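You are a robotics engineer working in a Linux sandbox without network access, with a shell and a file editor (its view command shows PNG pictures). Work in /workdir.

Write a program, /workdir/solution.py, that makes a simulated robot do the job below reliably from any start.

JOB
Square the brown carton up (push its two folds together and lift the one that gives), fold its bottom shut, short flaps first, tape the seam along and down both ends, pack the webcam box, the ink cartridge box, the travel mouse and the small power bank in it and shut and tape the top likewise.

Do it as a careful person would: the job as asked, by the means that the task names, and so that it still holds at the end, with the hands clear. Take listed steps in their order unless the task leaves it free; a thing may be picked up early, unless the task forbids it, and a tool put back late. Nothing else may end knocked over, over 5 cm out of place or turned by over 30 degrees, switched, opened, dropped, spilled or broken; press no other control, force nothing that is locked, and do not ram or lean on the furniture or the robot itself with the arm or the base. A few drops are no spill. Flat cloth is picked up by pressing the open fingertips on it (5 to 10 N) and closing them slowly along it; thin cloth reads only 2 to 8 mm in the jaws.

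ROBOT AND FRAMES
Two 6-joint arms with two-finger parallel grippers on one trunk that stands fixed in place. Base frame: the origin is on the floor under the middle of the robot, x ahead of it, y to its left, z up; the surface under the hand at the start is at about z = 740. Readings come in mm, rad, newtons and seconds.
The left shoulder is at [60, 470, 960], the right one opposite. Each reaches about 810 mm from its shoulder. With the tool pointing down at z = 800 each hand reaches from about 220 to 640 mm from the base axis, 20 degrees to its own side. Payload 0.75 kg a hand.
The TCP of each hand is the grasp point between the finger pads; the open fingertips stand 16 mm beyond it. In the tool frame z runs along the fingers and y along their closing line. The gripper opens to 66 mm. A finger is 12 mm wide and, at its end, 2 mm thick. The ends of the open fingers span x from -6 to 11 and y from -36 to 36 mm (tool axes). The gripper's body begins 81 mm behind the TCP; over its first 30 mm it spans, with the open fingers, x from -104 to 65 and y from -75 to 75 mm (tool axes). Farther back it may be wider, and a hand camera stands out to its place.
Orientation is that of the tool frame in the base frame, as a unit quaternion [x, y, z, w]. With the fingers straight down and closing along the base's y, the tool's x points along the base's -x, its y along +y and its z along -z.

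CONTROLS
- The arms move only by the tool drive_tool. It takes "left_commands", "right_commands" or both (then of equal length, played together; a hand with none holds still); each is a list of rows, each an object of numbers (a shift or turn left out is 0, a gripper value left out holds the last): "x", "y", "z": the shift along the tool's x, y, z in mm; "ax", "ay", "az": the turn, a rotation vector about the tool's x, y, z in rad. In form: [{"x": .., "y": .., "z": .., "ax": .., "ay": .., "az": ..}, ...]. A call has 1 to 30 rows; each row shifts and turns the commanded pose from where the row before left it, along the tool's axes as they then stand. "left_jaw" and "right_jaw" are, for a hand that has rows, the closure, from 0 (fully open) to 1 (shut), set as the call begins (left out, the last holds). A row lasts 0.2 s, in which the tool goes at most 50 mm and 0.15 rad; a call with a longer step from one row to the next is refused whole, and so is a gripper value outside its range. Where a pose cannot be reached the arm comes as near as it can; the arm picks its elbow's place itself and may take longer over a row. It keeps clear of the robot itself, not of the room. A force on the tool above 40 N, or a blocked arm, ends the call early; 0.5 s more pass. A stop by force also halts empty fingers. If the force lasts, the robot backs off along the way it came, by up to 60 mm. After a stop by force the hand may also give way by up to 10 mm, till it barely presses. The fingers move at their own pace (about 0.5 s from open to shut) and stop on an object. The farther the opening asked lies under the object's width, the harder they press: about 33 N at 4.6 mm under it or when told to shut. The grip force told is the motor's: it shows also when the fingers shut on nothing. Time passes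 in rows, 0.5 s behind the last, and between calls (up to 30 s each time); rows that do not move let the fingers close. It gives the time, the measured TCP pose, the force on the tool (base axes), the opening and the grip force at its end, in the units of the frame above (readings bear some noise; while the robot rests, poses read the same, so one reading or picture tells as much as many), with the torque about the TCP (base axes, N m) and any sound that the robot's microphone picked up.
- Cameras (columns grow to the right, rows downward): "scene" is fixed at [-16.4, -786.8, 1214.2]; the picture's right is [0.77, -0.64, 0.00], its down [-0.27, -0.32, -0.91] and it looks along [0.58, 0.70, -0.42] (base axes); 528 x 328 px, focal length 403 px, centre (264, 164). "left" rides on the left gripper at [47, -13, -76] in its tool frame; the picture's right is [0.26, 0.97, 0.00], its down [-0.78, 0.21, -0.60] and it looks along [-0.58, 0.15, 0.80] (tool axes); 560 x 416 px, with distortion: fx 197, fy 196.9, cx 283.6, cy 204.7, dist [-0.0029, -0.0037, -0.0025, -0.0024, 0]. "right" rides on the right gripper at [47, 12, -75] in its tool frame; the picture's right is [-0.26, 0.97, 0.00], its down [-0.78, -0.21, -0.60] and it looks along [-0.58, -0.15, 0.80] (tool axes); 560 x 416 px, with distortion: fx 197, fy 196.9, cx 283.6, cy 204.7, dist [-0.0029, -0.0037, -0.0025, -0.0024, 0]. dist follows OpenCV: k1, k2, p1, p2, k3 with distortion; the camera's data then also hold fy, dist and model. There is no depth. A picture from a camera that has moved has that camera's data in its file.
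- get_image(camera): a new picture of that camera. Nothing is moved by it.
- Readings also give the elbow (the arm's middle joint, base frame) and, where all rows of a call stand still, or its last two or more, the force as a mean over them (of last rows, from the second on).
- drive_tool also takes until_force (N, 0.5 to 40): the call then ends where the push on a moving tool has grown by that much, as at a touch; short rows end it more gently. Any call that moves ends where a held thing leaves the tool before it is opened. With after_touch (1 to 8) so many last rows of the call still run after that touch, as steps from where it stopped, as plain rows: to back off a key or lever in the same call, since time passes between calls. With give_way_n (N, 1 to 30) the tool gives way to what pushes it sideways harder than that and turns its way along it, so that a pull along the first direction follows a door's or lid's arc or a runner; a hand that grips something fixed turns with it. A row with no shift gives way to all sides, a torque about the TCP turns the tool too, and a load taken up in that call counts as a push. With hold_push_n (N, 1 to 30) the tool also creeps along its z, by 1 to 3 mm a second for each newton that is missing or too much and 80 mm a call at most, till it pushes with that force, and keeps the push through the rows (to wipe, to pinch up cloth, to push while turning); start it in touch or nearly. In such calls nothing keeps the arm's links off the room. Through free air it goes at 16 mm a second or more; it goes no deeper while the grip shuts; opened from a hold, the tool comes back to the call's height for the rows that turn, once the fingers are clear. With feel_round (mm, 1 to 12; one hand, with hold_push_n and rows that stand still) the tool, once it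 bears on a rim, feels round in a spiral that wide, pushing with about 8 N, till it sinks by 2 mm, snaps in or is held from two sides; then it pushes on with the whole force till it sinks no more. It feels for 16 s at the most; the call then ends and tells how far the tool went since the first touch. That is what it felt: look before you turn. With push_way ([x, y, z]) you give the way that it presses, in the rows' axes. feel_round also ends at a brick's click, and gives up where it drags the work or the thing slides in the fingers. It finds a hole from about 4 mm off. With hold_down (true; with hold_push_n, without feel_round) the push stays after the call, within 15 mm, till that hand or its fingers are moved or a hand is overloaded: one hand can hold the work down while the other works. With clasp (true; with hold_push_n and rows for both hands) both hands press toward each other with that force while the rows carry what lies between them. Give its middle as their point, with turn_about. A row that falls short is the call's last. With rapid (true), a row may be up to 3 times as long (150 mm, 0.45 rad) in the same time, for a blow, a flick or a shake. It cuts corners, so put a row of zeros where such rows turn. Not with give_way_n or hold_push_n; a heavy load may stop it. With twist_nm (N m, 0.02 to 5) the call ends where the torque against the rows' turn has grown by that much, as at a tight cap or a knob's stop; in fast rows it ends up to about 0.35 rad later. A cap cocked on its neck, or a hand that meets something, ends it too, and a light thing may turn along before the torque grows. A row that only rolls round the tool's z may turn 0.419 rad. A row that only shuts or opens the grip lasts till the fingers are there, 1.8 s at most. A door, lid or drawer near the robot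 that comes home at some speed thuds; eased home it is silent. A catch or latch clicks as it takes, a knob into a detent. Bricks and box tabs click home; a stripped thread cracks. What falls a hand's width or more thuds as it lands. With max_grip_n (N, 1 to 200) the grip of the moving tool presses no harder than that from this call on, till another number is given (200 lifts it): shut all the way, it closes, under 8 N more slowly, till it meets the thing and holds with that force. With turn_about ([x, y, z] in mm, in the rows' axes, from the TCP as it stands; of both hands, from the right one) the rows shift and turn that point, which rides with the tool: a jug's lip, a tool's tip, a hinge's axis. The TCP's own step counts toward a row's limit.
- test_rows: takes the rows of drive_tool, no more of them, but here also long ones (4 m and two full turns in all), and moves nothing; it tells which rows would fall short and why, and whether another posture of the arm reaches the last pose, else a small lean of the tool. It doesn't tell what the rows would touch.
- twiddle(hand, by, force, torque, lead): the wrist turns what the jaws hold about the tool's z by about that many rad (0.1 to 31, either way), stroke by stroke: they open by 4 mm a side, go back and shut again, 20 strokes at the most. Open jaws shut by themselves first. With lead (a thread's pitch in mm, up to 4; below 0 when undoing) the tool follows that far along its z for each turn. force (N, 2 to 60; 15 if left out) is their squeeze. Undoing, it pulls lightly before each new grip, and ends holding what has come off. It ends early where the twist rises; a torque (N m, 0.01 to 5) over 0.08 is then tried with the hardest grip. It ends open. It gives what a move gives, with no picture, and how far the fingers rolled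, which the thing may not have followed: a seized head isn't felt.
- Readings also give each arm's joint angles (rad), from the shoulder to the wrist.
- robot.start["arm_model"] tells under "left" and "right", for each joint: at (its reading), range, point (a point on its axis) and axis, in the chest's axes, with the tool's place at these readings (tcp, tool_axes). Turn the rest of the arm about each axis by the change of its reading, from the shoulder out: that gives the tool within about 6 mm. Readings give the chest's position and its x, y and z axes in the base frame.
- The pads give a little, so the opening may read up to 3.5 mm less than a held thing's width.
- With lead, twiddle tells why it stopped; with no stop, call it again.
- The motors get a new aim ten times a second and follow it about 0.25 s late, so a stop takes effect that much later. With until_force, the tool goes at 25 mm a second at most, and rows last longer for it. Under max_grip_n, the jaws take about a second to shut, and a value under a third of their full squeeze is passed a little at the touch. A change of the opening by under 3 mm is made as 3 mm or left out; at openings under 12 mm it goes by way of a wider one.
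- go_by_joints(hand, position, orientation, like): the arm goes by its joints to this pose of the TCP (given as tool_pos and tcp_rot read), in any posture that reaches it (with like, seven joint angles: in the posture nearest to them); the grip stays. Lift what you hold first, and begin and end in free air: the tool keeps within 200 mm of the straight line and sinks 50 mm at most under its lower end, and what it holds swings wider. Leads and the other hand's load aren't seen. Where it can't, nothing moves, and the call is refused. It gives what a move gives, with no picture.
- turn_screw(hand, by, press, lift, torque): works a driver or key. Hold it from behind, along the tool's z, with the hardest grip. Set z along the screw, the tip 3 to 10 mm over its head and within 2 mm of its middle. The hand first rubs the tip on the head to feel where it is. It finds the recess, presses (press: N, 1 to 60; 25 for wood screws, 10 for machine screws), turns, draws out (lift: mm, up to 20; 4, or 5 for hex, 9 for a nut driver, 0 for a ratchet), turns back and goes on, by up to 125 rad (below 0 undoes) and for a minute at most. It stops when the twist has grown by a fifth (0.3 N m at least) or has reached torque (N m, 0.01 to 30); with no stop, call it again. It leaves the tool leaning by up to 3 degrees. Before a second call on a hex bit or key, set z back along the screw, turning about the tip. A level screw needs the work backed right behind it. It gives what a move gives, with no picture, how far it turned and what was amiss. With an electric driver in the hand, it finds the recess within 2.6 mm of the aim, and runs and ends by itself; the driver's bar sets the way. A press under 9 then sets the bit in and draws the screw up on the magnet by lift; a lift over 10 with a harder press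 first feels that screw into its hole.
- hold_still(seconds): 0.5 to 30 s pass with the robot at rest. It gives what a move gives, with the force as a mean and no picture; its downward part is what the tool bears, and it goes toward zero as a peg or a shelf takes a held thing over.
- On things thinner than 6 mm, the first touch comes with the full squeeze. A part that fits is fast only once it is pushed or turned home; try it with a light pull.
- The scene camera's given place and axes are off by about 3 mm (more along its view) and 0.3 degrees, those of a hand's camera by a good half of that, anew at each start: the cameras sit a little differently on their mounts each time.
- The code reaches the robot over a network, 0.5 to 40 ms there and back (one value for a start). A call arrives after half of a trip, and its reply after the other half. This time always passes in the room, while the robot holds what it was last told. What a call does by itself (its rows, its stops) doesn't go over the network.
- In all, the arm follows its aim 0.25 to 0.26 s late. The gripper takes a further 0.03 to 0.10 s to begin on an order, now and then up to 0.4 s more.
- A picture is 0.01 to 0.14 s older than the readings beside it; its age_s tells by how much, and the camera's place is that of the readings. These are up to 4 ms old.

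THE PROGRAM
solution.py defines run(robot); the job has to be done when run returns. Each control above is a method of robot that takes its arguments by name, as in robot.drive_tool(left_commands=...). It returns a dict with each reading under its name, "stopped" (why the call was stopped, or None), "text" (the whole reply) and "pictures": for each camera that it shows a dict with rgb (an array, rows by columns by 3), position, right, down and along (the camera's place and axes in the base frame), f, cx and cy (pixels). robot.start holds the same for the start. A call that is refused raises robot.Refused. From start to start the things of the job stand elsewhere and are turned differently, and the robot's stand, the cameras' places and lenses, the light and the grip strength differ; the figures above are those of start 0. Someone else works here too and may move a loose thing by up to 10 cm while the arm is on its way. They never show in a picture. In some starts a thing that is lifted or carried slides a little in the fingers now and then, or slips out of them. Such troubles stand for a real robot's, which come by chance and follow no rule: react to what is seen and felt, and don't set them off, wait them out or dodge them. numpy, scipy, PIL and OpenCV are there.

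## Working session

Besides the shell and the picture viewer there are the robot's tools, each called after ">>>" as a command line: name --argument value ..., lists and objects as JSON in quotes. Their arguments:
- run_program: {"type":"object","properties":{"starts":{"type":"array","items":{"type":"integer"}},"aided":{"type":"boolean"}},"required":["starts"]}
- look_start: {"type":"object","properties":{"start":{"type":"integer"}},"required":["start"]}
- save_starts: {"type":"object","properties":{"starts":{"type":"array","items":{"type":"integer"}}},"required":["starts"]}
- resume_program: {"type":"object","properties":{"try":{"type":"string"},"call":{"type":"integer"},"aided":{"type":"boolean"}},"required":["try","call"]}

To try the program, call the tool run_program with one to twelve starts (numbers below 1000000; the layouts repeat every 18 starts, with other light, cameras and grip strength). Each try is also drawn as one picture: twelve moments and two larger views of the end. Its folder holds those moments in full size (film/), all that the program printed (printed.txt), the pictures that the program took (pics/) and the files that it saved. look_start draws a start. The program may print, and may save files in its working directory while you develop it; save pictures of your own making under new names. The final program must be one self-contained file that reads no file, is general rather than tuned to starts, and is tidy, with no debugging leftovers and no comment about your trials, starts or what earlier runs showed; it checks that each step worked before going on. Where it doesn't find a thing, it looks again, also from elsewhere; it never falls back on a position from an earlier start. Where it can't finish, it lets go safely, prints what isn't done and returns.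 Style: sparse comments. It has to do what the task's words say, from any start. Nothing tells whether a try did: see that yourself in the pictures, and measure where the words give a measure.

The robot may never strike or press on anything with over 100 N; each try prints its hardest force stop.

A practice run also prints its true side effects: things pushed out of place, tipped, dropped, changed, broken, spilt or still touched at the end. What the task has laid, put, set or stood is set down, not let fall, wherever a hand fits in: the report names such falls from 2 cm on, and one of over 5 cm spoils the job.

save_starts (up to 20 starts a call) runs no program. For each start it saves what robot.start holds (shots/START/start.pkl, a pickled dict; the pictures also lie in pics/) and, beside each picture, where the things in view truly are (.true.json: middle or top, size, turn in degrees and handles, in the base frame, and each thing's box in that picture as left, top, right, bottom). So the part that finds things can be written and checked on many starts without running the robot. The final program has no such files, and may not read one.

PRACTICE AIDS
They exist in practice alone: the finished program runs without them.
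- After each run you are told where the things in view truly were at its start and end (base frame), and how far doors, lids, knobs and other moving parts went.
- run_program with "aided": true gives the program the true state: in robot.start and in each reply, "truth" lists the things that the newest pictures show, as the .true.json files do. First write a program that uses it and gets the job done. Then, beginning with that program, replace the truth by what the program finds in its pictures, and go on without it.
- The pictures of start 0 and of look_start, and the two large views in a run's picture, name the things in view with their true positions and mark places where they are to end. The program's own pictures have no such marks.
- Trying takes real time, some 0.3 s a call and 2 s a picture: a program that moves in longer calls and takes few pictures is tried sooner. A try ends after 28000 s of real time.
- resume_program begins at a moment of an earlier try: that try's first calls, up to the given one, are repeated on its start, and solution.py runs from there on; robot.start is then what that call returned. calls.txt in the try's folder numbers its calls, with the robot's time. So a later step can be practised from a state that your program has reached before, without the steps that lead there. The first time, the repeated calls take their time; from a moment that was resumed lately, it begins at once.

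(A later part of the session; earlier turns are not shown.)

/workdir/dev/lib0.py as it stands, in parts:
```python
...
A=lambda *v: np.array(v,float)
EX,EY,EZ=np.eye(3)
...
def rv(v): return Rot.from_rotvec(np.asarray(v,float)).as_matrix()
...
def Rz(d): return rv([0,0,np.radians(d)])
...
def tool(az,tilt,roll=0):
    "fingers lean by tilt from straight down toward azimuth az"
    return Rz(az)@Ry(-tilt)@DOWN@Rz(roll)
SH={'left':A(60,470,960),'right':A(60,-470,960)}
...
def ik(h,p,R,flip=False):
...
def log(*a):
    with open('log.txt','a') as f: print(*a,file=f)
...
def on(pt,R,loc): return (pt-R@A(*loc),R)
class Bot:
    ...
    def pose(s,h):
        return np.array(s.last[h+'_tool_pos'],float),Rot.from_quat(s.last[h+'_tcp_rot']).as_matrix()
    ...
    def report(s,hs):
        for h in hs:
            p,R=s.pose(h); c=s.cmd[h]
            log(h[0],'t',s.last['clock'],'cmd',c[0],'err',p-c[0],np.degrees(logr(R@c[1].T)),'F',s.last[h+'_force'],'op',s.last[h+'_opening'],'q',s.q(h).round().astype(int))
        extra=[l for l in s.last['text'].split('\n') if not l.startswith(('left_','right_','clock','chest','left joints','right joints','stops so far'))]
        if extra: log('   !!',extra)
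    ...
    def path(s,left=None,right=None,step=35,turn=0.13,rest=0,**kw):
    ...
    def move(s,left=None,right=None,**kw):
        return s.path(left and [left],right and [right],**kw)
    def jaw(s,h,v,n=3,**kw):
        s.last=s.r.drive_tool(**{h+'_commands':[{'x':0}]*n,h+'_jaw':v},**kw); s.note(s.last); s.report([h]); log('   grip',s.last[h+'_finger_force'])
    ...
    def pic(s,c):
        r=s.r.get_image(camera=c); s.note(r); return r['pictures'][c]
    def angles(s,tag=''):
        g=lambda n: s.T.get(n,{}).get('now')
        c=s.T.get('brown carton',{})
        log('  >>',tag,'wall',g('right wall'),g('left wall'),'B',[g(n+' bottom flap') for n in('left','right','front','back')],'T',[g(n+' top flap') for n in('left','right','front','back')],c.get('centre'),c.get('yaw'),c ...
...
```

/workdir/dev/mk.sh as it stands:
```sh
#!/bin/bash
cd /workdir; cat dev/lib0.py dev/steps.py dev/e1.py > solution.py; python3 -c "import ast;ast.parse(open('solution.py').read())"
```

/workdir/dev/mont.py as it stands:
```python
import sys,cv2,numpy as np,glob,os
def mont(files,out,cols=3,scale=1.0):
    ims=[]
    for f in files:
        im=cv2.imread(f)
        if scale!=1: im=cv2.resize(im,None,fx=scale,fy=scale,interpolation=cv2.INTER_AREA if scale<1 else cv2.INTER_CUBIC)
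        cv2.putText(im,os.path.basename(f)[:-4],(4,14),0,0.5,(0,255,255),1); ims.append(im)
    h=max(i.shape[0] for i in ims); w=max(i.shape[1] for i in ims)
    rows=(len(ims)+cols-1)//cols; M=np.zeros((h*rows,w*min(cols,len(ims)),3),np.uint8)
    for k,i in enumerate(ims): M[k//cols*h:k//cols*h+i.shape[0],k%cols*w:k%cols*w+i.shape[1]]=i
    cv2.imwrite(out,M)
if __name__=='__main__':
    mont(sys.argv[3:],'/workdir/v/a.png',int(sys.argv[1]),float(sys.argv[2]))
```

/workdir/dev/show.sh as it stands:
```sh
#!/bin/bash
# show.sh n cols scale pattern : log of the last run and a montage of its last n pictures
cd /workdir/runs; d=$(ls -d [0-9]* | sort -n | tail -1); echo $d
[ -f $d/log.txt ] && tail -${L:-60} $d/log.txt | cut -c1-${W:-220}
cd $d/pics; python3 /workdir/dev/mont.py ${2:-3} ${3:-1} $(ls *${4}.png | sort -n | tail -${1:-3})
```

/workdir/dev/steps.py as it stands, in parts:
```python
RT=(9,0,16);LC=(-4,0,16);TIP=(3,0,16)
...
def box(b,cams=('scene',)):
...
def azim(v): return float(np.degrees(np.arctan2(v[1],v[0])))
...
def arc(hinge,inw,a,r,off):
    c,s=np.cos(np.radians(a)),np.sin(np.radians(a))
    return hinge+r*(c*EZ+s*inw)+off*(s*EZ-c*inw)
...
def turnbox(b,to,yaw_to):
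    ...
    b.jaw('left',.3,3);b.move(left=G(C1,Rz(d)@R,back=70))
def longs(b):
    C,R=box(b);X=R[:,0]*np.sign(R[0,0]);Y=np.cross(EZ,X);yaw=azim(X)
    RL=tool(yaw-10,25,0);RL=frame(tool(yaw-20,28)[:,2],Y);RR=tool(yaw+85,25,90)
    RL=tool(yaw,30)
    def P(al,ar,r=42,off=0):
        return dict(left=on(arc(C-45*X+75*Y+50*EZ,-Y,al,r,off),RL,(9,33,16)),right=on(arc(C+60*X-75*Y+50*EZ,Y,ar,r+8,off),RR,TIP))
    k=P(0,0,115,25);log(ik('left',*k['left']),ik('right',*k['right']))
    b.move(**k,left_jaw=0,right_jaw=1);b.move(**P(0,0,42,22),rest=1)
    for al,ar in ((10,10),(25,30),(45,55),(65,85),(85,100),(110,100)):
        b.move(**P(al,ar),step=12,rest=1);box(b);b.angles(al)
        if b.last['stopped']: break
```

```bash
cd /workdir
python3 - <<'E'
s=open('dev/steps.py').read()
i=s.index('def longs')
s=s[:i]+'''def upright(b):
    C,R=box(b);X=R[:,0]*np.sign(R[0,0]);X[2]=0;return C,X,np.cross(EZ,X),azim(X)
def longs(b):
    C,X,Y,yaw=upright(b)
    RL=tool(yaw-65,36,-90);RR=tool(yaw+85,36,90)
    def P(a,r=48,off=0):
        return dict(left=on(arc(C+76*Y+50*EZ,-Y,a,r,off),RL,TIP),right=on(arc(C-76*Y+50*EZ,Y,a,r,off),RR,TIP))
    b.move(**P(0,100,40),left_jaw=1,right_jaw=1);b.move(**P(0,48,22))
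    for a in (12,35,65,100):
        b.move(**P(a),step=12,rest=1+8*(a==100));box(b);b.angles(a)
        if b.last['stopped']: break
    b.move(**P(60,48,30));b.move(**P(20,100,20));box(b);b.angles('off')
def straddle(b,x=-50,press=22):
    C,X,Y,yaw=upright(b)
    RR=tool(yaw+85,30,90);RL=tool(yaw-10,35)
    r=lambda a,off=0: on(arc(C+60*X-76*Y+50*EZ,Y,a,48,off),RR,TIP)
    l=lambda a,off=0: on(arc(C+x*X+76*Y+50*EZ,-Y,a,42,off),RL,(9,33,16))
    b.move(left=l(30,70),right=r(35,25),left_jaw=0)
    b.path(right=[r(65),r(90,-12)],step=15)
    b.path(left=[l(35,25),l(65),l(90,-press)],step=15,rest=1);box(b);b.angles('both')
    b.move(right=r(90,60));box(b);b.angles('left')
def getgun(b):
    b.move(right=(A(380,-450,950),tool(0,0)),right_jaw=0);b.pic('right')
    g=b.T['blue tape gun'];yaw=g['yaw'];p=A(*g['handles'][0])+45*Rz(yaw)@EX;R=tool(yaw,0)
    b.move(right=(p+60*EZ,R));b.move(right=(p-6*EZ,R),step=15,rest=1);b.jaw('right',1,4)
    b.path(right=[(p+150*EZ,R),(A(400,-450,1080),R)],step=25)
def gunpose(pt,a,lean=0):
    "tool pose with the roller's axis at pt, travel toward a+90"
    R=tool(a,49,180);w=Rz(a)@EX;t=Rz(a+90)@EX;L=rv(w*np.radians(lean))
    return pt+L@(191.5*EZ-33*t),L@R
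'''
open('dev/steps.py','w').write(s)
E
cat > dev/e1.py <<'E'
def run(robot):
    b=Bot(robot);b.quiet=True
    b.move(left=(A(380,130,1050),tool(-60,25,-90)),right=(A(380,-200,1050),tool(50,20,90)))
    turnbox(b,(385,-40),-25)
    longs(b);b.quiet=False
    straddle(b);b.quiet=True
    getgun(b);b.pic('scene');log(b.T['blue tape gun']);b.report(['right'])
E
dev/mk.sh
cat > /tmp/c.py <<'E'
exec(open('/workdir/dev/lib0.py').read())
exec(open('/workdir/dev/steps.py').read())
C=A(385,-40,866);yaw=-25;X=Rz(yaw)@EX;Y=np.cross(EZ,X)
RL=tool(yaw-65,36,-90);RR=tool(yaw+85,36,90)
for a,r,off in((0,100,40),(0,48,22),(100,48,0)):
  print(ik('left',*on(arc(C+76*Y+50*EZ,-Y,a,r,off),RL,TIP)),ik('right',*on(arc(C-76*Y+50*EZ,Y,a,r,off),RR,TIP)))
for lean in(-35,0,35):
 for x,z in((122,0),(122,65),(-122,65),(-122,0)):
  print(lean,x,z,ik('right',*gunpose(C+x*X+z*EZ,65,lean)),gunpose(C+x*X+z*EZ,65,lean)[0])
E
python3 /tmp/c.py; grep -n "tool(" runs/007_start13/solution.py 2>/dev/null | tail -5
```

```text
[36.4 22.4 72.2 31.3 65.6 28.3] [ 44.8  -8.9 113.3  13.5  41.3  67.3]
[38.5 24.9 78.3 33.1 57.2 25.1] [ 45.9  -2.5 116.8  15.9  31.5  64.8]
[46.4 32.2 77.3 33.1 47.9 28.7] [ 49.3  13.7 107.3  15.5  24.2  67.1]
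-35 122 0 [  53.5    8.   101.4  -42.6   18.8 -173.6] [ 420.5  -56.6 1041.8]
-35 122 65 [ 53.5   5.2  92.3 -27.1  28.6 169.5] [ 420.5  -56.6 1106.8]
-35 -122 65 [  89.    10.5   85.3  -53.5   54.  -151.3] [ 199.4   46.6 1106.8]
-35 -122 0 [  89.    13.    94.4  -61.6   47.7 -138.6] [ 199.4   46.6 1041.8]
0 122 0 [ 29.5  21.   74.7  36.5  47.4 128.3] [ 525.5 -105.5 1057.5]
0 122 65 [ 29.5  21.2  62.1  31.2  57.8 137.1] [ 525.5 -105.5 1122.5]
0 -122 65 [ 61.4   3.3  87.1   4.2  40.7 174.4] [ 304.3   -2.4 1122.5]
0 -122 0 [ 61.4   4.7  97.9   5.7  28.6 172.6] [ 304.3   -2.4 1057.5]
35 122 0 [ 15.1  59.1  21.5  55.5  83.8 148.1] [ 619.6 -149.4 1003.9]
35 122 65 None [ 619.6 -149.4 1068.9]
35 -122 65 [ 36.6  14.6  86.7  58.   54.4 142.6] [ 398.5  -46.3 1068.9]
35 -122 0 [ 36.6  18.2  94.3  65.8  49.1 130. ] [ 398.5  -46.3 1003.9]
16:def tool(az,tilt,roll=0):
64:            s.last=s.r.drive_tool(**{h+'_commands':rows[h][i:i+30] for h in T},**kw); s.note(s.last)
74:        s.last=s.r.drive_tool(**{h+'_commands':[{'x':0}]*n,h+'_jaw':v},**kw); s.note(s.last); s.report([h]); log('   grip',s.last[h+'_finger_force'])
97:    b=Bot(robot); b.cmd['right']=(A(417.3,-461.2,961),tool(10,0))
99:    b.move(right=gp(c+50*EZ,az,0),left=(A(370,-10,830),tool(-55,15)));gun(b,'up');b.pic('left')
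```

```bash
cd /workdir
python3 - <<'E'
s=open('dev/steps.py').read()
i=s.index('def getgun')
s=s[:i]+'''def getgun(b):
    b.move(right=(A(380,-450,950),tool(0,0)),right_jaw=0);b.pic('right')
    g=b.T['blue tape gun'];yaw=g['yaw'];p=A(*g['handles'][0])+52*Rz(yaw)@EX
    az=azim(p-SH['right']);d=yaw-az;s=-1 if d>0 else 1
    if abs(d)<7: yaw=az-7*s
    R=tool(yaw+180*s,0)
    b.path(right=[(A(400,-480,920),tool(az+90*s,0)),(p+70*EZ,R)],turn=.14);b.move(right=(p-6*EZ,R),step=15,rest=1);b.jaw('right',1,4)
    b.path(right=[(p+150*EZ,R),(A(400,-450,1050),R)],step=25)
    b.path(right=[(A(400,-450,1050),tool(az+90*s,0)),(A(400,-450,1050),tool(az,0))],turn=.14,rest=2)
GT=35
def gunpose(pt,a,lean=0):
    "tool pose with the roller's axis at pt, travel toward a+90"
    R=tool(a,GT);w=Rz(a)@EX;t=Rz(a+90)@EX;L=rv(-w*np.radians(lean))
    return pt+L@(184.5*EZ-33*t),L@R
'''
open('dev/steps.py','w').write(s)
s=open('dev/e1.py').read()
s=s.replace("(385,-40)","(360,-65)").replace("b.report(['right'])","b.report(['right']);b.pic('right');log(b.T['blue tape gun'])")
open('dev/e1.py','w').write(s)
E
dev/mk.sh
cat > /tmp/c.py <<'E'
exec(open('/workdir/dev/lib0.py').read())
exec(open('/workdir/dev/steps.py').read())
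C=A(360,-65,866);yaw=-25;X=Rz(yaw)@EX;Y=np.cross(EZ,X)
RL=tool(yaw-65,36,-90);RR=tool(yaw+85,36,90)
for a,r,off in((0,100,40),(100,48,0)):
  print(ik('left',*on(arc(C+76*Y+50*EZ,-Y,a,r,off),RL,TIP)),ik('right',*on(arc(C-76*Y+50*EZ,Y,a,r,off),RR,TIP)))
print(ik('left',*on(arc(C-50*X+76*Y+50*EZ,-Y,90,42,0),tool(yaw-10,35),(9,33,16))))
for lean,x,z in((0,122,0),(0,122,65),(0,-122,65),(20,-122,65),(35,-122,65),(35,-122,0),(55,-122,0)):
  print(lean,x,z,ik('right',*gunpose(C+x*X+z*EZ,65,lean)),gunpose(C+x*X+z*EZ,65,lean)[0])
E
python3 /tmp/c.py
```

```text
[40.7 21.5 73.5 30.  63.  32.1] [ 44.7 -15.5 119.9  13.5  41.4  67.3]
[50.5 32.6 76.5 31.3 46.1 33.4] [ 49.7   8.1 115.6  16.6  21.6  66.1]
[ 70.8  26.7  83.5 -28.8  44.   52.1]
0 122 0 [ 31.   19.7  71.8  21.7  60.2 -40.1] [ 500.5 -130.5 1050.5]
0 122 65 [ 31.   21.1  57.2  19.6  72.6 -35. ] [ 500.5 -130.5 1115.5]
0 -122 65 [63.2  4.  81.4  1.2 59.6 -2. ] [ 279.3  -27.4 1115.5]
20 -122 65 [ 81.1   6.9  79.5 -28.2  64.9  15.3] [ 220.3    0.1 1115.7]
35 -122 65 [ 92.1  13.1  77.6 -45.5  72.3  23.5] [ 178.    19.9 1101.1]
35 -122 0 [ 92.1  14.6  88.  -49.   64.2  32.9] [ 178.    19.9 1036.1]
55 -122 0 [102.2  28.2  82.  -64.3  77.9  38.4] [129.6  42.4 998.9]
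```

>>> resume_program --try "032_start17" --call 121 --aided true

```text
start 17: the program crashed; ended at 239 s after 31 calls; force stops 0; side effects: spares carton is still touched; spares carton left bottom is still touched; picture: runs/034_start17/film.png
truly, at the start (base frame, mm): brown carton middle [430.0, -156.0, 742.0], turned -78.0 degrees; webcam box middle [330.0, 61.0, 765.0], turned -174.0 degrees; brown carton inside top [386.0, -165.0, 818.0], turned -78.0 degrees; ink cartridge box middle [507.0, 255.0, 764.0], turned 125.0 degrees; travel mouse middle [452.0, 78.0, 756.0], turned -115.0 degrees; small power bank middle [588.0, 127.0, 751.0], turned 7.0 degrees; brown carton left wall middle [422.0, -122.0, 748.0], turned to 2.0 degrees (shut 90.0, open 0.0); brown carton left bottom flap middle [339.0, -139.0, 748.0], turned to 0.0 degrees (shut 90.0, open 0.0); brown carton back bottom flap middle [374.0, -321.0, 751.0], turned to 0.0 degrees (shut 90.0, open 0.0); brown carton front bottom flap middle [343.0, -175.0, 742.0], turned to 0.0 degrees (shut 90.0, open 0.0); brown carton back wall middle [461.0, -303.0, 751.0], turned to 178.0 degrees (shut 90.0, open 0.0); brown carton left top flap middle [505.0, -104.0, 748.0], turned to 0.0 degrees (shut 90.0, open 0.0); brown carton right bottom flap middle [385.0, -355.0, 744.0], turned to -0.0 degrees (shut 90.0, open 0.0); brown carton right wall middle [468.0, -337.0, 744.0], turned to 2.0 degrees (shut 90.0, open 0.0); brown carton front top flap middle [517.0, -138.0, 742.0], turned to 0.0 degrees (shut 90.0, open 0.0); brown carton back top flap middle [548.0, -284.0, 751.0], turned to 0.0 degrees (shut 90.0, open 0.0)
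truly, at the end (base frame, mm): brown carton middle [243.0, -282.0, 866.0], turned -52.0 degrees; brown carton inside top [303.0, -235.0, 911.0], turned -52.0 degrees; ink cartridge box middle [507.0, 255.0, 764.0], turned 125.0 degrees; travel mouse middle [447.0, 394.0, 756.0], turned -91.0 degrees; small power bank middle [588.0, 127.0, 751.0], turned 7.0 degrees; brown carton left bottom flap middle [257.0, -174.0, 914.0], turned to 88.6 degrees (shut 90.0, open 0.0); brown carton left wall middle [233.0, -144.0, 866.0], turned to 91.8 degrees (shut 90.0, open 0.0); brown carton back bottom flap middle [360.0, -184.0, 955.0], turned to 1.7 degrees (shut 90.0, open 0.0); brown carton back wall middle [361.0, -184.0, 867.0], turned to 88.2 degrees (shut 90.0, open 0.0); brown carton right wall middle [370.0, -321.0, 867.0], turned to 91.8 degrees (shut 90.0, open 0.0); brown carton right bottom flap middle [346.0, -292.0, 914.0], turned to 88.5 degrees (shut 90.0, open 0.0); brown carton front bottom flap middle [265.0, -264.0, 942.0], turned to 49.0 degrees (shut 90.0, open 0.0); brown carton back top flap middle [362.0, -183.0, 778.0], turned to -1.2 degrees (shut 90.0, open 0.0); brown carton right top flap middle [370.0, -321.0, 782.0], turned to -0.0 degrees (shut 90.0, open 0.0); brown carton front top flap middle [243.0, -282.0, 778.0], turned to 1.0 degrees (shut 90.0, open 0.0); blue tape gun middle [550.0, -538.0, 769.0], turned -10.0 degrees
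truly, parts that move: brown carton left wall turns from 90 (shut) to 0 (open) degrees: 2 at the start, 2 to 91.8 on the way, 91.8 at the end; brown carton left bottom flap turns from 90 (shut) to 0 (open) degrees: 0 at the start, 0 to 154 on the way, 88.6 at the end; brown carton back bottom flap turns from 90 (shut) to 0 (open) degrees: 0 at the start, -1.5 to 16.7 on the way, 1.7 at the end; brown carton front bottom flap turns from 90 (shut) to 0 (open) degrees: 0 at the start, -1.2 to 90 on the way, 49 at the end; brown carton back wall turns from 90 (shut) to 0 (open) degrees: 178 at the start, 88.2 to 178 on the way, 88.2 at the end; brown carton left top flap turns from 90 (shut) to 0 (open) degrees: 0 at the start, 0 to 0 on the way, -0 at the end; brown carton right bottom flap turns from 90 (shut) to 0 (open) degrees: -0 at the start, -0 to 153.7 on the way, 88.5 at the end; brown carton right wall turns from 90 (shut) to 0 (open) degrees: 2 at the start, 2 to 91.8 on the way, 91.8 at the end
Traceback (most recent call last):
  File "solution.py", line 255, in run
    getgun(b);b.pic('scene');log(b.T['blue tape gun']);b.report(['right']);b.pic('right');log(b.T['blue tape gun'])
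    ~~~~~~^^^
  File "solution.py", line 237, in getgun
    g=b.T['blue tape gun'];yaw=g['yaw'];p=A(*g['handles'][0])+52*Rz(yaw)@EX
      ~~~^^^^^^^^^^^^^^^^^
KeyError: 'blue tape gun'
```

```bash
cd /workdir; W=150 L=50 dev/show.sh 9 3 0.8 ""; tail -1 runs/034*/calls.txt
```

```text
034_start17
  box [349.8 -20.5 866.5] X [  -1.7 -100.    -0. ] Z [   0.1    0.  -100. ] n 7 res 1.2
[ 46.9  39.4  52.8  22.2  66.9 -49.1]
l t 208.8 cmd [424.7 -21.8 969. ] err [ 5.   2.  11.7] [-0.9 -0.6  0.7] F [-11.4, 12.3, 0.5] op 2.7 q [ 46  39  52  22  67 -49]
   grip 21.2
l t 214.3 cmd [391.7   2.9 969. ] err [ 6.2  0.8 11.2] [-1.1 -1.2  0.5] F [-0.1, 0.5, 0.5] op 46.2 q [ 60  27  72 -21  56  44]
   grip 0.1
  box [367.5 -70.3 866.4] X [ 89.9 -43.8  -0.1] Z [  -0.1    0.  -100. ] n 7 res 1.3
  box [371.8 -69.6 866.4] X [ 88.5 -46.6   0.2] Z [   0.1   -0.1 -100. ] n 7 res 1.7
  >> 12 wall 87.5 87.5 B [87.3, 87.3, 6.7, 6.3] T [None, -0.0, 0.4, -0.3] [333.0, -136.0, 866.0] -28.0 90
  box [375.8 -66.5 866.4] X [ 87.3 -48.8   0.2] Z [   0.2   -0.1 -100. ] n 7 res 1.1
  >> 35 wall 87.7 87.7 B [87.7, 87.4, 21.3, 13.7] T [None, -0.0, -0.7, 0.7] [336.0, -132.0, 866.0] -29.0 90
  box [373.8 -70.6 866.4] X [ 87.2 -48.9   0.1] Z [   0.2    0.  -100. ] n 7 res 1.5
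  >> 65 wall 87.7 87.7 B [88.8, 87.5, 55.8, 16.7] T [None, -0.0, 2.7, -1.8] [334.0, -136.0, 866.0] -29.0 90
  box [ 340.6 -112.3  866.4] X [ 82.7 -56.3   0.2] Z [   0.1   -0.1 -100. ] n 7 res 1.2
  >> 100 wall 88.8 88.8 B [89.0, 88.4, 74.0, 4.3] T [None, -0.0, 2.9, -1.8] [296.0, -175.0, 866.0] -34.0 90
  box [ 339.  -113.6  866.4] X [ 83.2 -55.5   0.2] Z [   0.1   -0.1 -100. ] n 7 res 1.5
  >> off wall 88.3 88.3 B [87.8, 87.3, 40.6, 4.2] T [None, -0.0, 2.0, -0.7] [295.0, -176.0, 866.0] -34.0 90
  box [ 339.  -113.6  866.4] X [ 83.2 -55.5   0.2] Z [   0.1   -0.1 -100. ] n 7 res 1.5
l t 230.0 cmd [ 337.6  -12.3 1006. ] err [ 4.9 -0.9  1.1] [-0.1 -0.4  0.7] F [6.8, -12.7, 1.0] op 65.9 q [ 64  19  81 -16  47  28]
r t 230.0 cmd [ 348.  -212.4  983.9] err [0.8 0.7 6. ] [ 1.2 -0.7  0.2] F [6.6, 5.8, 1.1] op 0.0 q [ 38 -10 121  11  39  70]
r t 232.1 cmd [ 370.7 -178.3  918.3] err [ 7.1  0.6 19.3] [ 2.3 -2.1 -0.4] F [0.6, -1.3, 8.8] op 0.0 q [ 40   1 119  13  27  69]
l t 235.0 cmd [292.2 -80.1 912.7] err [21.9  0.8 31.4] [-2.3 -1.9  2.1] F [1.1, 5.3, 14.0] op 65.9 q [ 71  31  75 -26  42  44]
  box [ 329.8 -143.9  866.4] X [ 92.6 -37.8   0.2] Z [   0.2   -0.1 -100. ] n 7 res 1.6
  >> both wall 87.4 87.4 B [89.7, 89.7, 90.0, 6.0] T [None, -0.0, 4.8, -4.1] [298.0, -214.0, 866.0] -22.0 90
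r t 236.2 cmd [ 370.7 -178.3  990.3] err [ 1.6 -5.2 -1.4] [ 0.3 -0.1 -0.2] F [0.7, -0.9, -5.6] op 0.0 q [ 40  -3 113   9  41  74]
  box [ 326.4 -146.8  866.3] X [ 91.6 -40.2   0.1] Z [   0.    -0.1 -100. ] n 7 res 1.5
  >> left wall 87.9 87.9 B [88.5, 87.3, 48.9, 6.7] T [-0.0, None, 4.8, -5.2] [293.0, -216.0, 866.0] -24.0 90
152 238.6 s get_image
```

View /workdir/v/a.png

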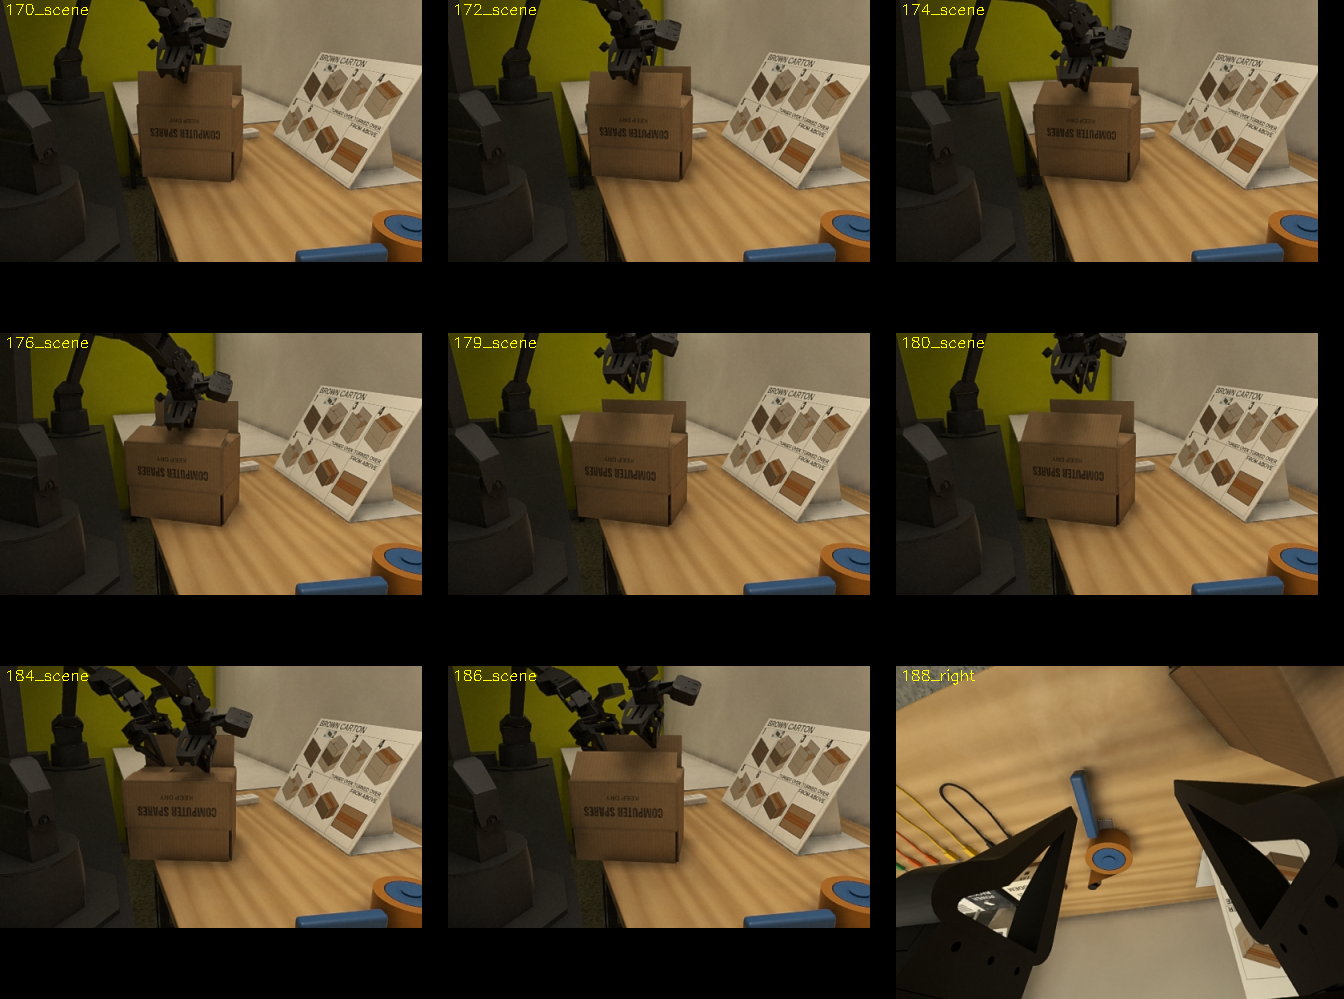

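```bash
cd /workdir
cat > dev/e1.py <<'E'
def run(robot):
    b=Bot(robot);b.quiet=True
    P=A(385,-150,752)
    b.move(left=on(A(380,30,790),tool(-55,15),RT),left_jaw=1);b.move(left=on(A(380,30,715),tool(-55,15),RT),step=12,rest=1);b.report(['left'])
    for nm,jaw,R,loc in(('air',1,tool(90,25),RT),('closed r0',1,tool(90,25),RT),('closed r90',1,tool(90,35,90),TIP),('open r0',0,tool(90,25),RT),('closed vert',1,tool(90,0),TIP),('table r90',1,tool(90,35,90),TIP)):
        z=25 if nm=='air' else -16; p=P+(A(0,-200,-12) if 'table' in nm else 0)
        b.move(right=on(p+30*EZ,R,loc),right_jaw=jaw);b.move(right=on(p+z*EZ,R,loc),step=12,rest=1);o=[]
        for d in(0,25,50):
            if d: b.move(right=on(p+z*EZ-d*EY,R,loc),step=6)
            o.append('%s %s'%(A(*b.last['right_force']).round(),(b.pose('right')[0]-b.cmd['right'][0]).round()))
        b.pic('scene');log(nm,' | '.join(o),b.T['back wall']['centre'] if 'back wall' in b.T else '')
        b.move(right=on(p+30*EZ-50*EY,R,loc))
E
dev/mk.sh
```

```text
(no output)
```

>>> resume_program --try "021_start17" --call 31 --aided true

```text
start 17: the program ran to its end; ended at 112 s after 38 calls; force stops 2, the hardest at 45 N; side effects: spares carton left is still touched; picture: runs/035_start17/film.png
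truly, at the start (base frame, mm): brown carton middle [430.0, -156.0, 742.0], turned -78.0 degrees; webcam box middle [330.0, 61.0, 765.0], turned -174.0 degrees; brown carton inside top [386.0, -165.0, 818.0], turned -78.0 degrees; ink cartridge box middle [507.0, 255.0, 764.0], turned 125.0 degrees; travel mouse middle [452.0, 78.0, 756.0], turned -115.0 degrees; small power bank middle [588.0, 127.0, 751.0], turned 7.0 degrees; brown carton left wall middle [422.0, -122.0, 748.0], turned to 2.0 degrees (shut 90.0, open 0.0); brown carton left bottom flap middle [339.0, -139.0, 748.0], turned to 0.0 degrees (shut 90.0, open 0.0); brown carton back bottom flap middle [374.0, -321.0, 751.0], turned to 0.0 degrees (shut 90.0, open 0.0); brown carton front bottom flap middle [343.0, -175.0, 742.0], turned to 0.0 degrees (shut 90.0, open 0.0); brown carton back wall middle [461.0, -303.0, 751.0], turned to 178.0 degrees (shut 90.0, open 0.0); brown carton left top flap middle [505.0, -104.0, 748.0], turned to 0.0 degrees (shut 90.0, open 0.0); brown carton right bottom flap middle [385.0, -355.0, 744.0], turned to -0.0 degrees (shut 90.0, open 0.0); brown carton right wall middle [468.0, -337.0, 744.0], turned to 2.0 degrees (shut 90.0, open 0.0); brown carton front top flap middle [517.0, -138.0, 742.0], turned to 0.0 degrees (shut 90.0, open 0.0); brown carton back top flap middle [548.0, -284.0, 751.0], turned to 0.0 degrees (shut 90.0, open 0.0)
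truly, at the end (base frame, mm): webcam box middle [324.0, 394.0, 765.0], turned 180.0 degrees; brown carton inside top [343.0, -44.0, 818.0], turned -88.0 degrees; ink cartridge box middle [507.0, 255.0, 764.0], turned 125.0 degrees; travel mouse middle [447.0, 394.0, 756.0], turned -91.0 degrees; small power bank middle [588.0, 127.0, 751.0], turned 7.0 degrees; brown carton left wall middle [386.0, -8.0, 748.0], turned to 2.0 degrees (shut 90.0, open 0.0); brown carton left top flap middle [471.0, -5.0, 748.0], turned to 0.0 degrees (shut 90.0, open 0.0); brown carton left bottom flap middle [301.0, -11.0, 748.0], turned to 0.0 degrees (shut 90.0, open 0.0); brown carton front bottom flap middle [298.0, -46.0, 742.0], turned to 0.1 degrees (shut 90.0, open 0.0); brown carton right wall middle [394.0, -228.0, 744.0], turned to 2.0 degrees (shut 90.0, open 0.0); brown carton right bottom flap middle [309.0, -231.0, 744.0], turned to 0.0 degrees (shut 90.0, open 0.0); brown carton back wall middle [392.0, -193.0, 751.0], turned to 178.0 degrees (shut 90.0, open 0.0); brown carton back top flap middle [481.0, -190.0, 751.0], turned to 0.0 degrees (shut 90.0, open 0.0); brown carton back bottom flap middle [304.0, -196.0, 751.0], turned to 0.0 degrees (shut 90.0, open 0.0); blue tape gun middle [550.0, -538.0, 769.0], turned -10.0 degrees; leaflet middle [768.0, -104.0, 873.0], turned -94.0 degrees
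truly, parts that move: brown carton left wall turns from 90 (shut) to 0 (open) degrees: 2 at the start, 2 to 2 on the way, 2 at the end; brown carton left bottom flap turns from 90 (shut) to 0 (open) degrees: 0 at the start, 0 to 0 on the way, 0 at the end; brown carton back bottom flap turns from 90 (shut) to 0 (open) degrees: 0 at the start, 0 to 0 on the way, 0 at the end; brown carton front bottom flap turns from 90 (shut) to 0 (open) degrees: 0 at the start, 0 to 0.1 on the way, 0.1 at the end; brown carton back wall turns from 90 (shut) to 0 (open) degrees: 178 at the start, 178 to 178 on the way, 178 at the end; brown carton left top flap turns from 90 (shut) to 0 (open) degrees: 0 at the start, 0 to 0 on the way, 0 at the end; brown carton right bottom flap turns from 90 (shut) to 0 (open) degrees: -0 at the start, -0 to -0 on the way, 0 at the end; brown carton right wall turns from 90 (shut) to 0 (open) degrees: 2 at the start, 2 to 2 on the way, 2 at the end
```

```bash
cd /workdir; W=200 L=50 dev/show.sh 3 3 0.8 ""
```

```text
035_start17
l t 63.7 cmd [382.6  26.3 732.8] err [16.3 -5.2 34.4] [-1.4 -2.7  0.4] F [-8.3, 11.7, 25.0] op 0.0 q [53 45 79 -2 38 -1]
air [0. 1. 4.] [ 1.  4. 10.] | [ 8.  6. -5.] [-1.  4. -0.] | [ 9.  5. -5.] [-1.  3. -1.] [390.0, -188.0, 751.0]
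closed r0 [-13. -13.  26.] [ 1.  0. 19.] | [ 5. 11.  8.] [ 1. 24. 19.] | [ 4. 13.  9.] [ 1. 27. 19.] [390.0, -191.0, 751.0]
closed r90 [-16. -16.  29.] [ 3.  2. 20.] | [ 7. 13.  7.] [ 3. 23. 21.] | [ 4. 12.  9.] [ 1. 25. 21.] [391.0, -191.0, 751.0]
open r0 [-12. -15.  29.] [ 1.  0. 19.] | [ 6. 12. 10.] [ 1. 25. 20.] | [ 4. 13. 11.] [ 2. 27. 20.] [391.0, -192.0, 751.0]
closed vert [ -8. -10.  18.] [ 2.  2. 16.] | [ 6. 14.  8.] [ 2. 25. 17.] | [ 5. 14.  9.] [-0. 28. 17.] [392.0, -192.0, 751.0]
r t 107.5 cmd [ 388.  -359.2  737.1] err [ 0.2  6.6 20.4] [ 2.4 -1.2  0.5] F [-0.9, -0.3, 0.7] op 0.0 q [ -1  30 125  62  43 -55]
   !! ['stopped in row 5 (right hand): the force on the tool passed its limit at 45 N (the readings are from after the stop); the commanded pose is now the measured one']
r t 111.3 cmd [ 388.  -409.2  737.1] err [-0.7 48.2 20. ] [ 3.7 -0.4  4. ] F [-0.6, -2.4, 3.7] op 0.0 q [ -3  32 123  58  47 -56]
   !! ['stopped in row 5 (right hand): the force on the tool passed its limit at 40 N (the readings are from after the stop); the commanded pose is now the measured one']
table r90 [-1. -0.  1.] [0. 0. 0.] | [-10.  18.  30.] [ 1. 30. 19.] | [-1. -2.  4.] [0. 0. 0.] [392.0, -193.0, 751.0]
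```

```bash
cd /workdir
python3 - <<'E'
s=open('dev/lib0.py').read()
s=s.replace("    def jaw(s,h,v","""    def trim(s,*hs,n=1):
        for _ in range(n):
            T={h:s.cmd[h] for h in hs}
            for h in hs: s.cmd[h]=s.pose(h)
            s.move(**T)
    def jaw(s,h,v""")
open('dev/lib0.py','w').write(s)
s=open('dev/steps.py').read()
i=s.index('def longs');j=s.index('def straddle')
s=s[:i]+'''def longs(b):
    C,X,Y,yaw=upright(b)
    RL=tool(yaw-65,36,-90);RR=tool(yaw+85,36,90)
    def P(i,h):
        return dict(left=on(C+(76-i)*Y+(50+h)*EZ,RL,TIP),right=on(C-(76-i)*Y+(50+h)*EZ,RR,TIP))
    b.move(**P(-40,100),left_jaw=1,right_jaw=1);b.move(**P(-22,52));b.trim('left','right');b.report(('left','right'))
    for i,h in ((20,52),(45,50),(60,40),(58,15),(52,-18)):
        b.move(**P(i,h),step=12,rest=1+5*(h<0));box(b);b.angles(i);b.report(('left','right'))
        if b.last['stopped']: break
    b.move(**P(35,50));b.move(**P(10,100));box(b);b.angles('off')
'''+s[j:]
s=s.replace("""    g=b.T['blue tape gun'];yaw=g['yaw']""","""    g=b.T.get('blue tape gun',{'yaw':-10,'handles':[[455,-539,769]]});yaw=g['yaw']""")
open('dev/steps.py','w').write(s)
E
cat > dev/e1.py <<'E'
def run(robot):
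    b=Bot(robot);b.quiet=True
    longs(b);b.quiet=False
    straddle(b);b.quiet=True
    if b.T['back bottom flap']['now']<80: return
    getgun(b);b.pic('scene');b.report(['right']);b.pic('right');log(b.T.get('blue tape gun'))
E
dev/mk.sh; sed -n 121,133p runs/034_start17/calls.txt
```

```text
121 199.7 s get_image
122 201.5 s drive_tool
123 201.5 s get_image
124 205.5 s drive_tool
125 207.3 s drive_tool
126 208.8 s drive_tool
127 212.3 s drive_tool
128 214.3 s drive_tool
129 215.3 s drive_tool
130 215.3 s get_image
131 217.9 s drive_tool
132 218.9 s drive_tool
133 220.3 s drive_tool
```

```bash
cd /workdir; wc -l dev/*.py solution.py
```

```text
    6 dev/e1.py
  115 dev/lib0.py
   13 dev/mont.py
  138 dev/steps.py
   22 dev/vis.py
  259 solution.py
  553 total
```

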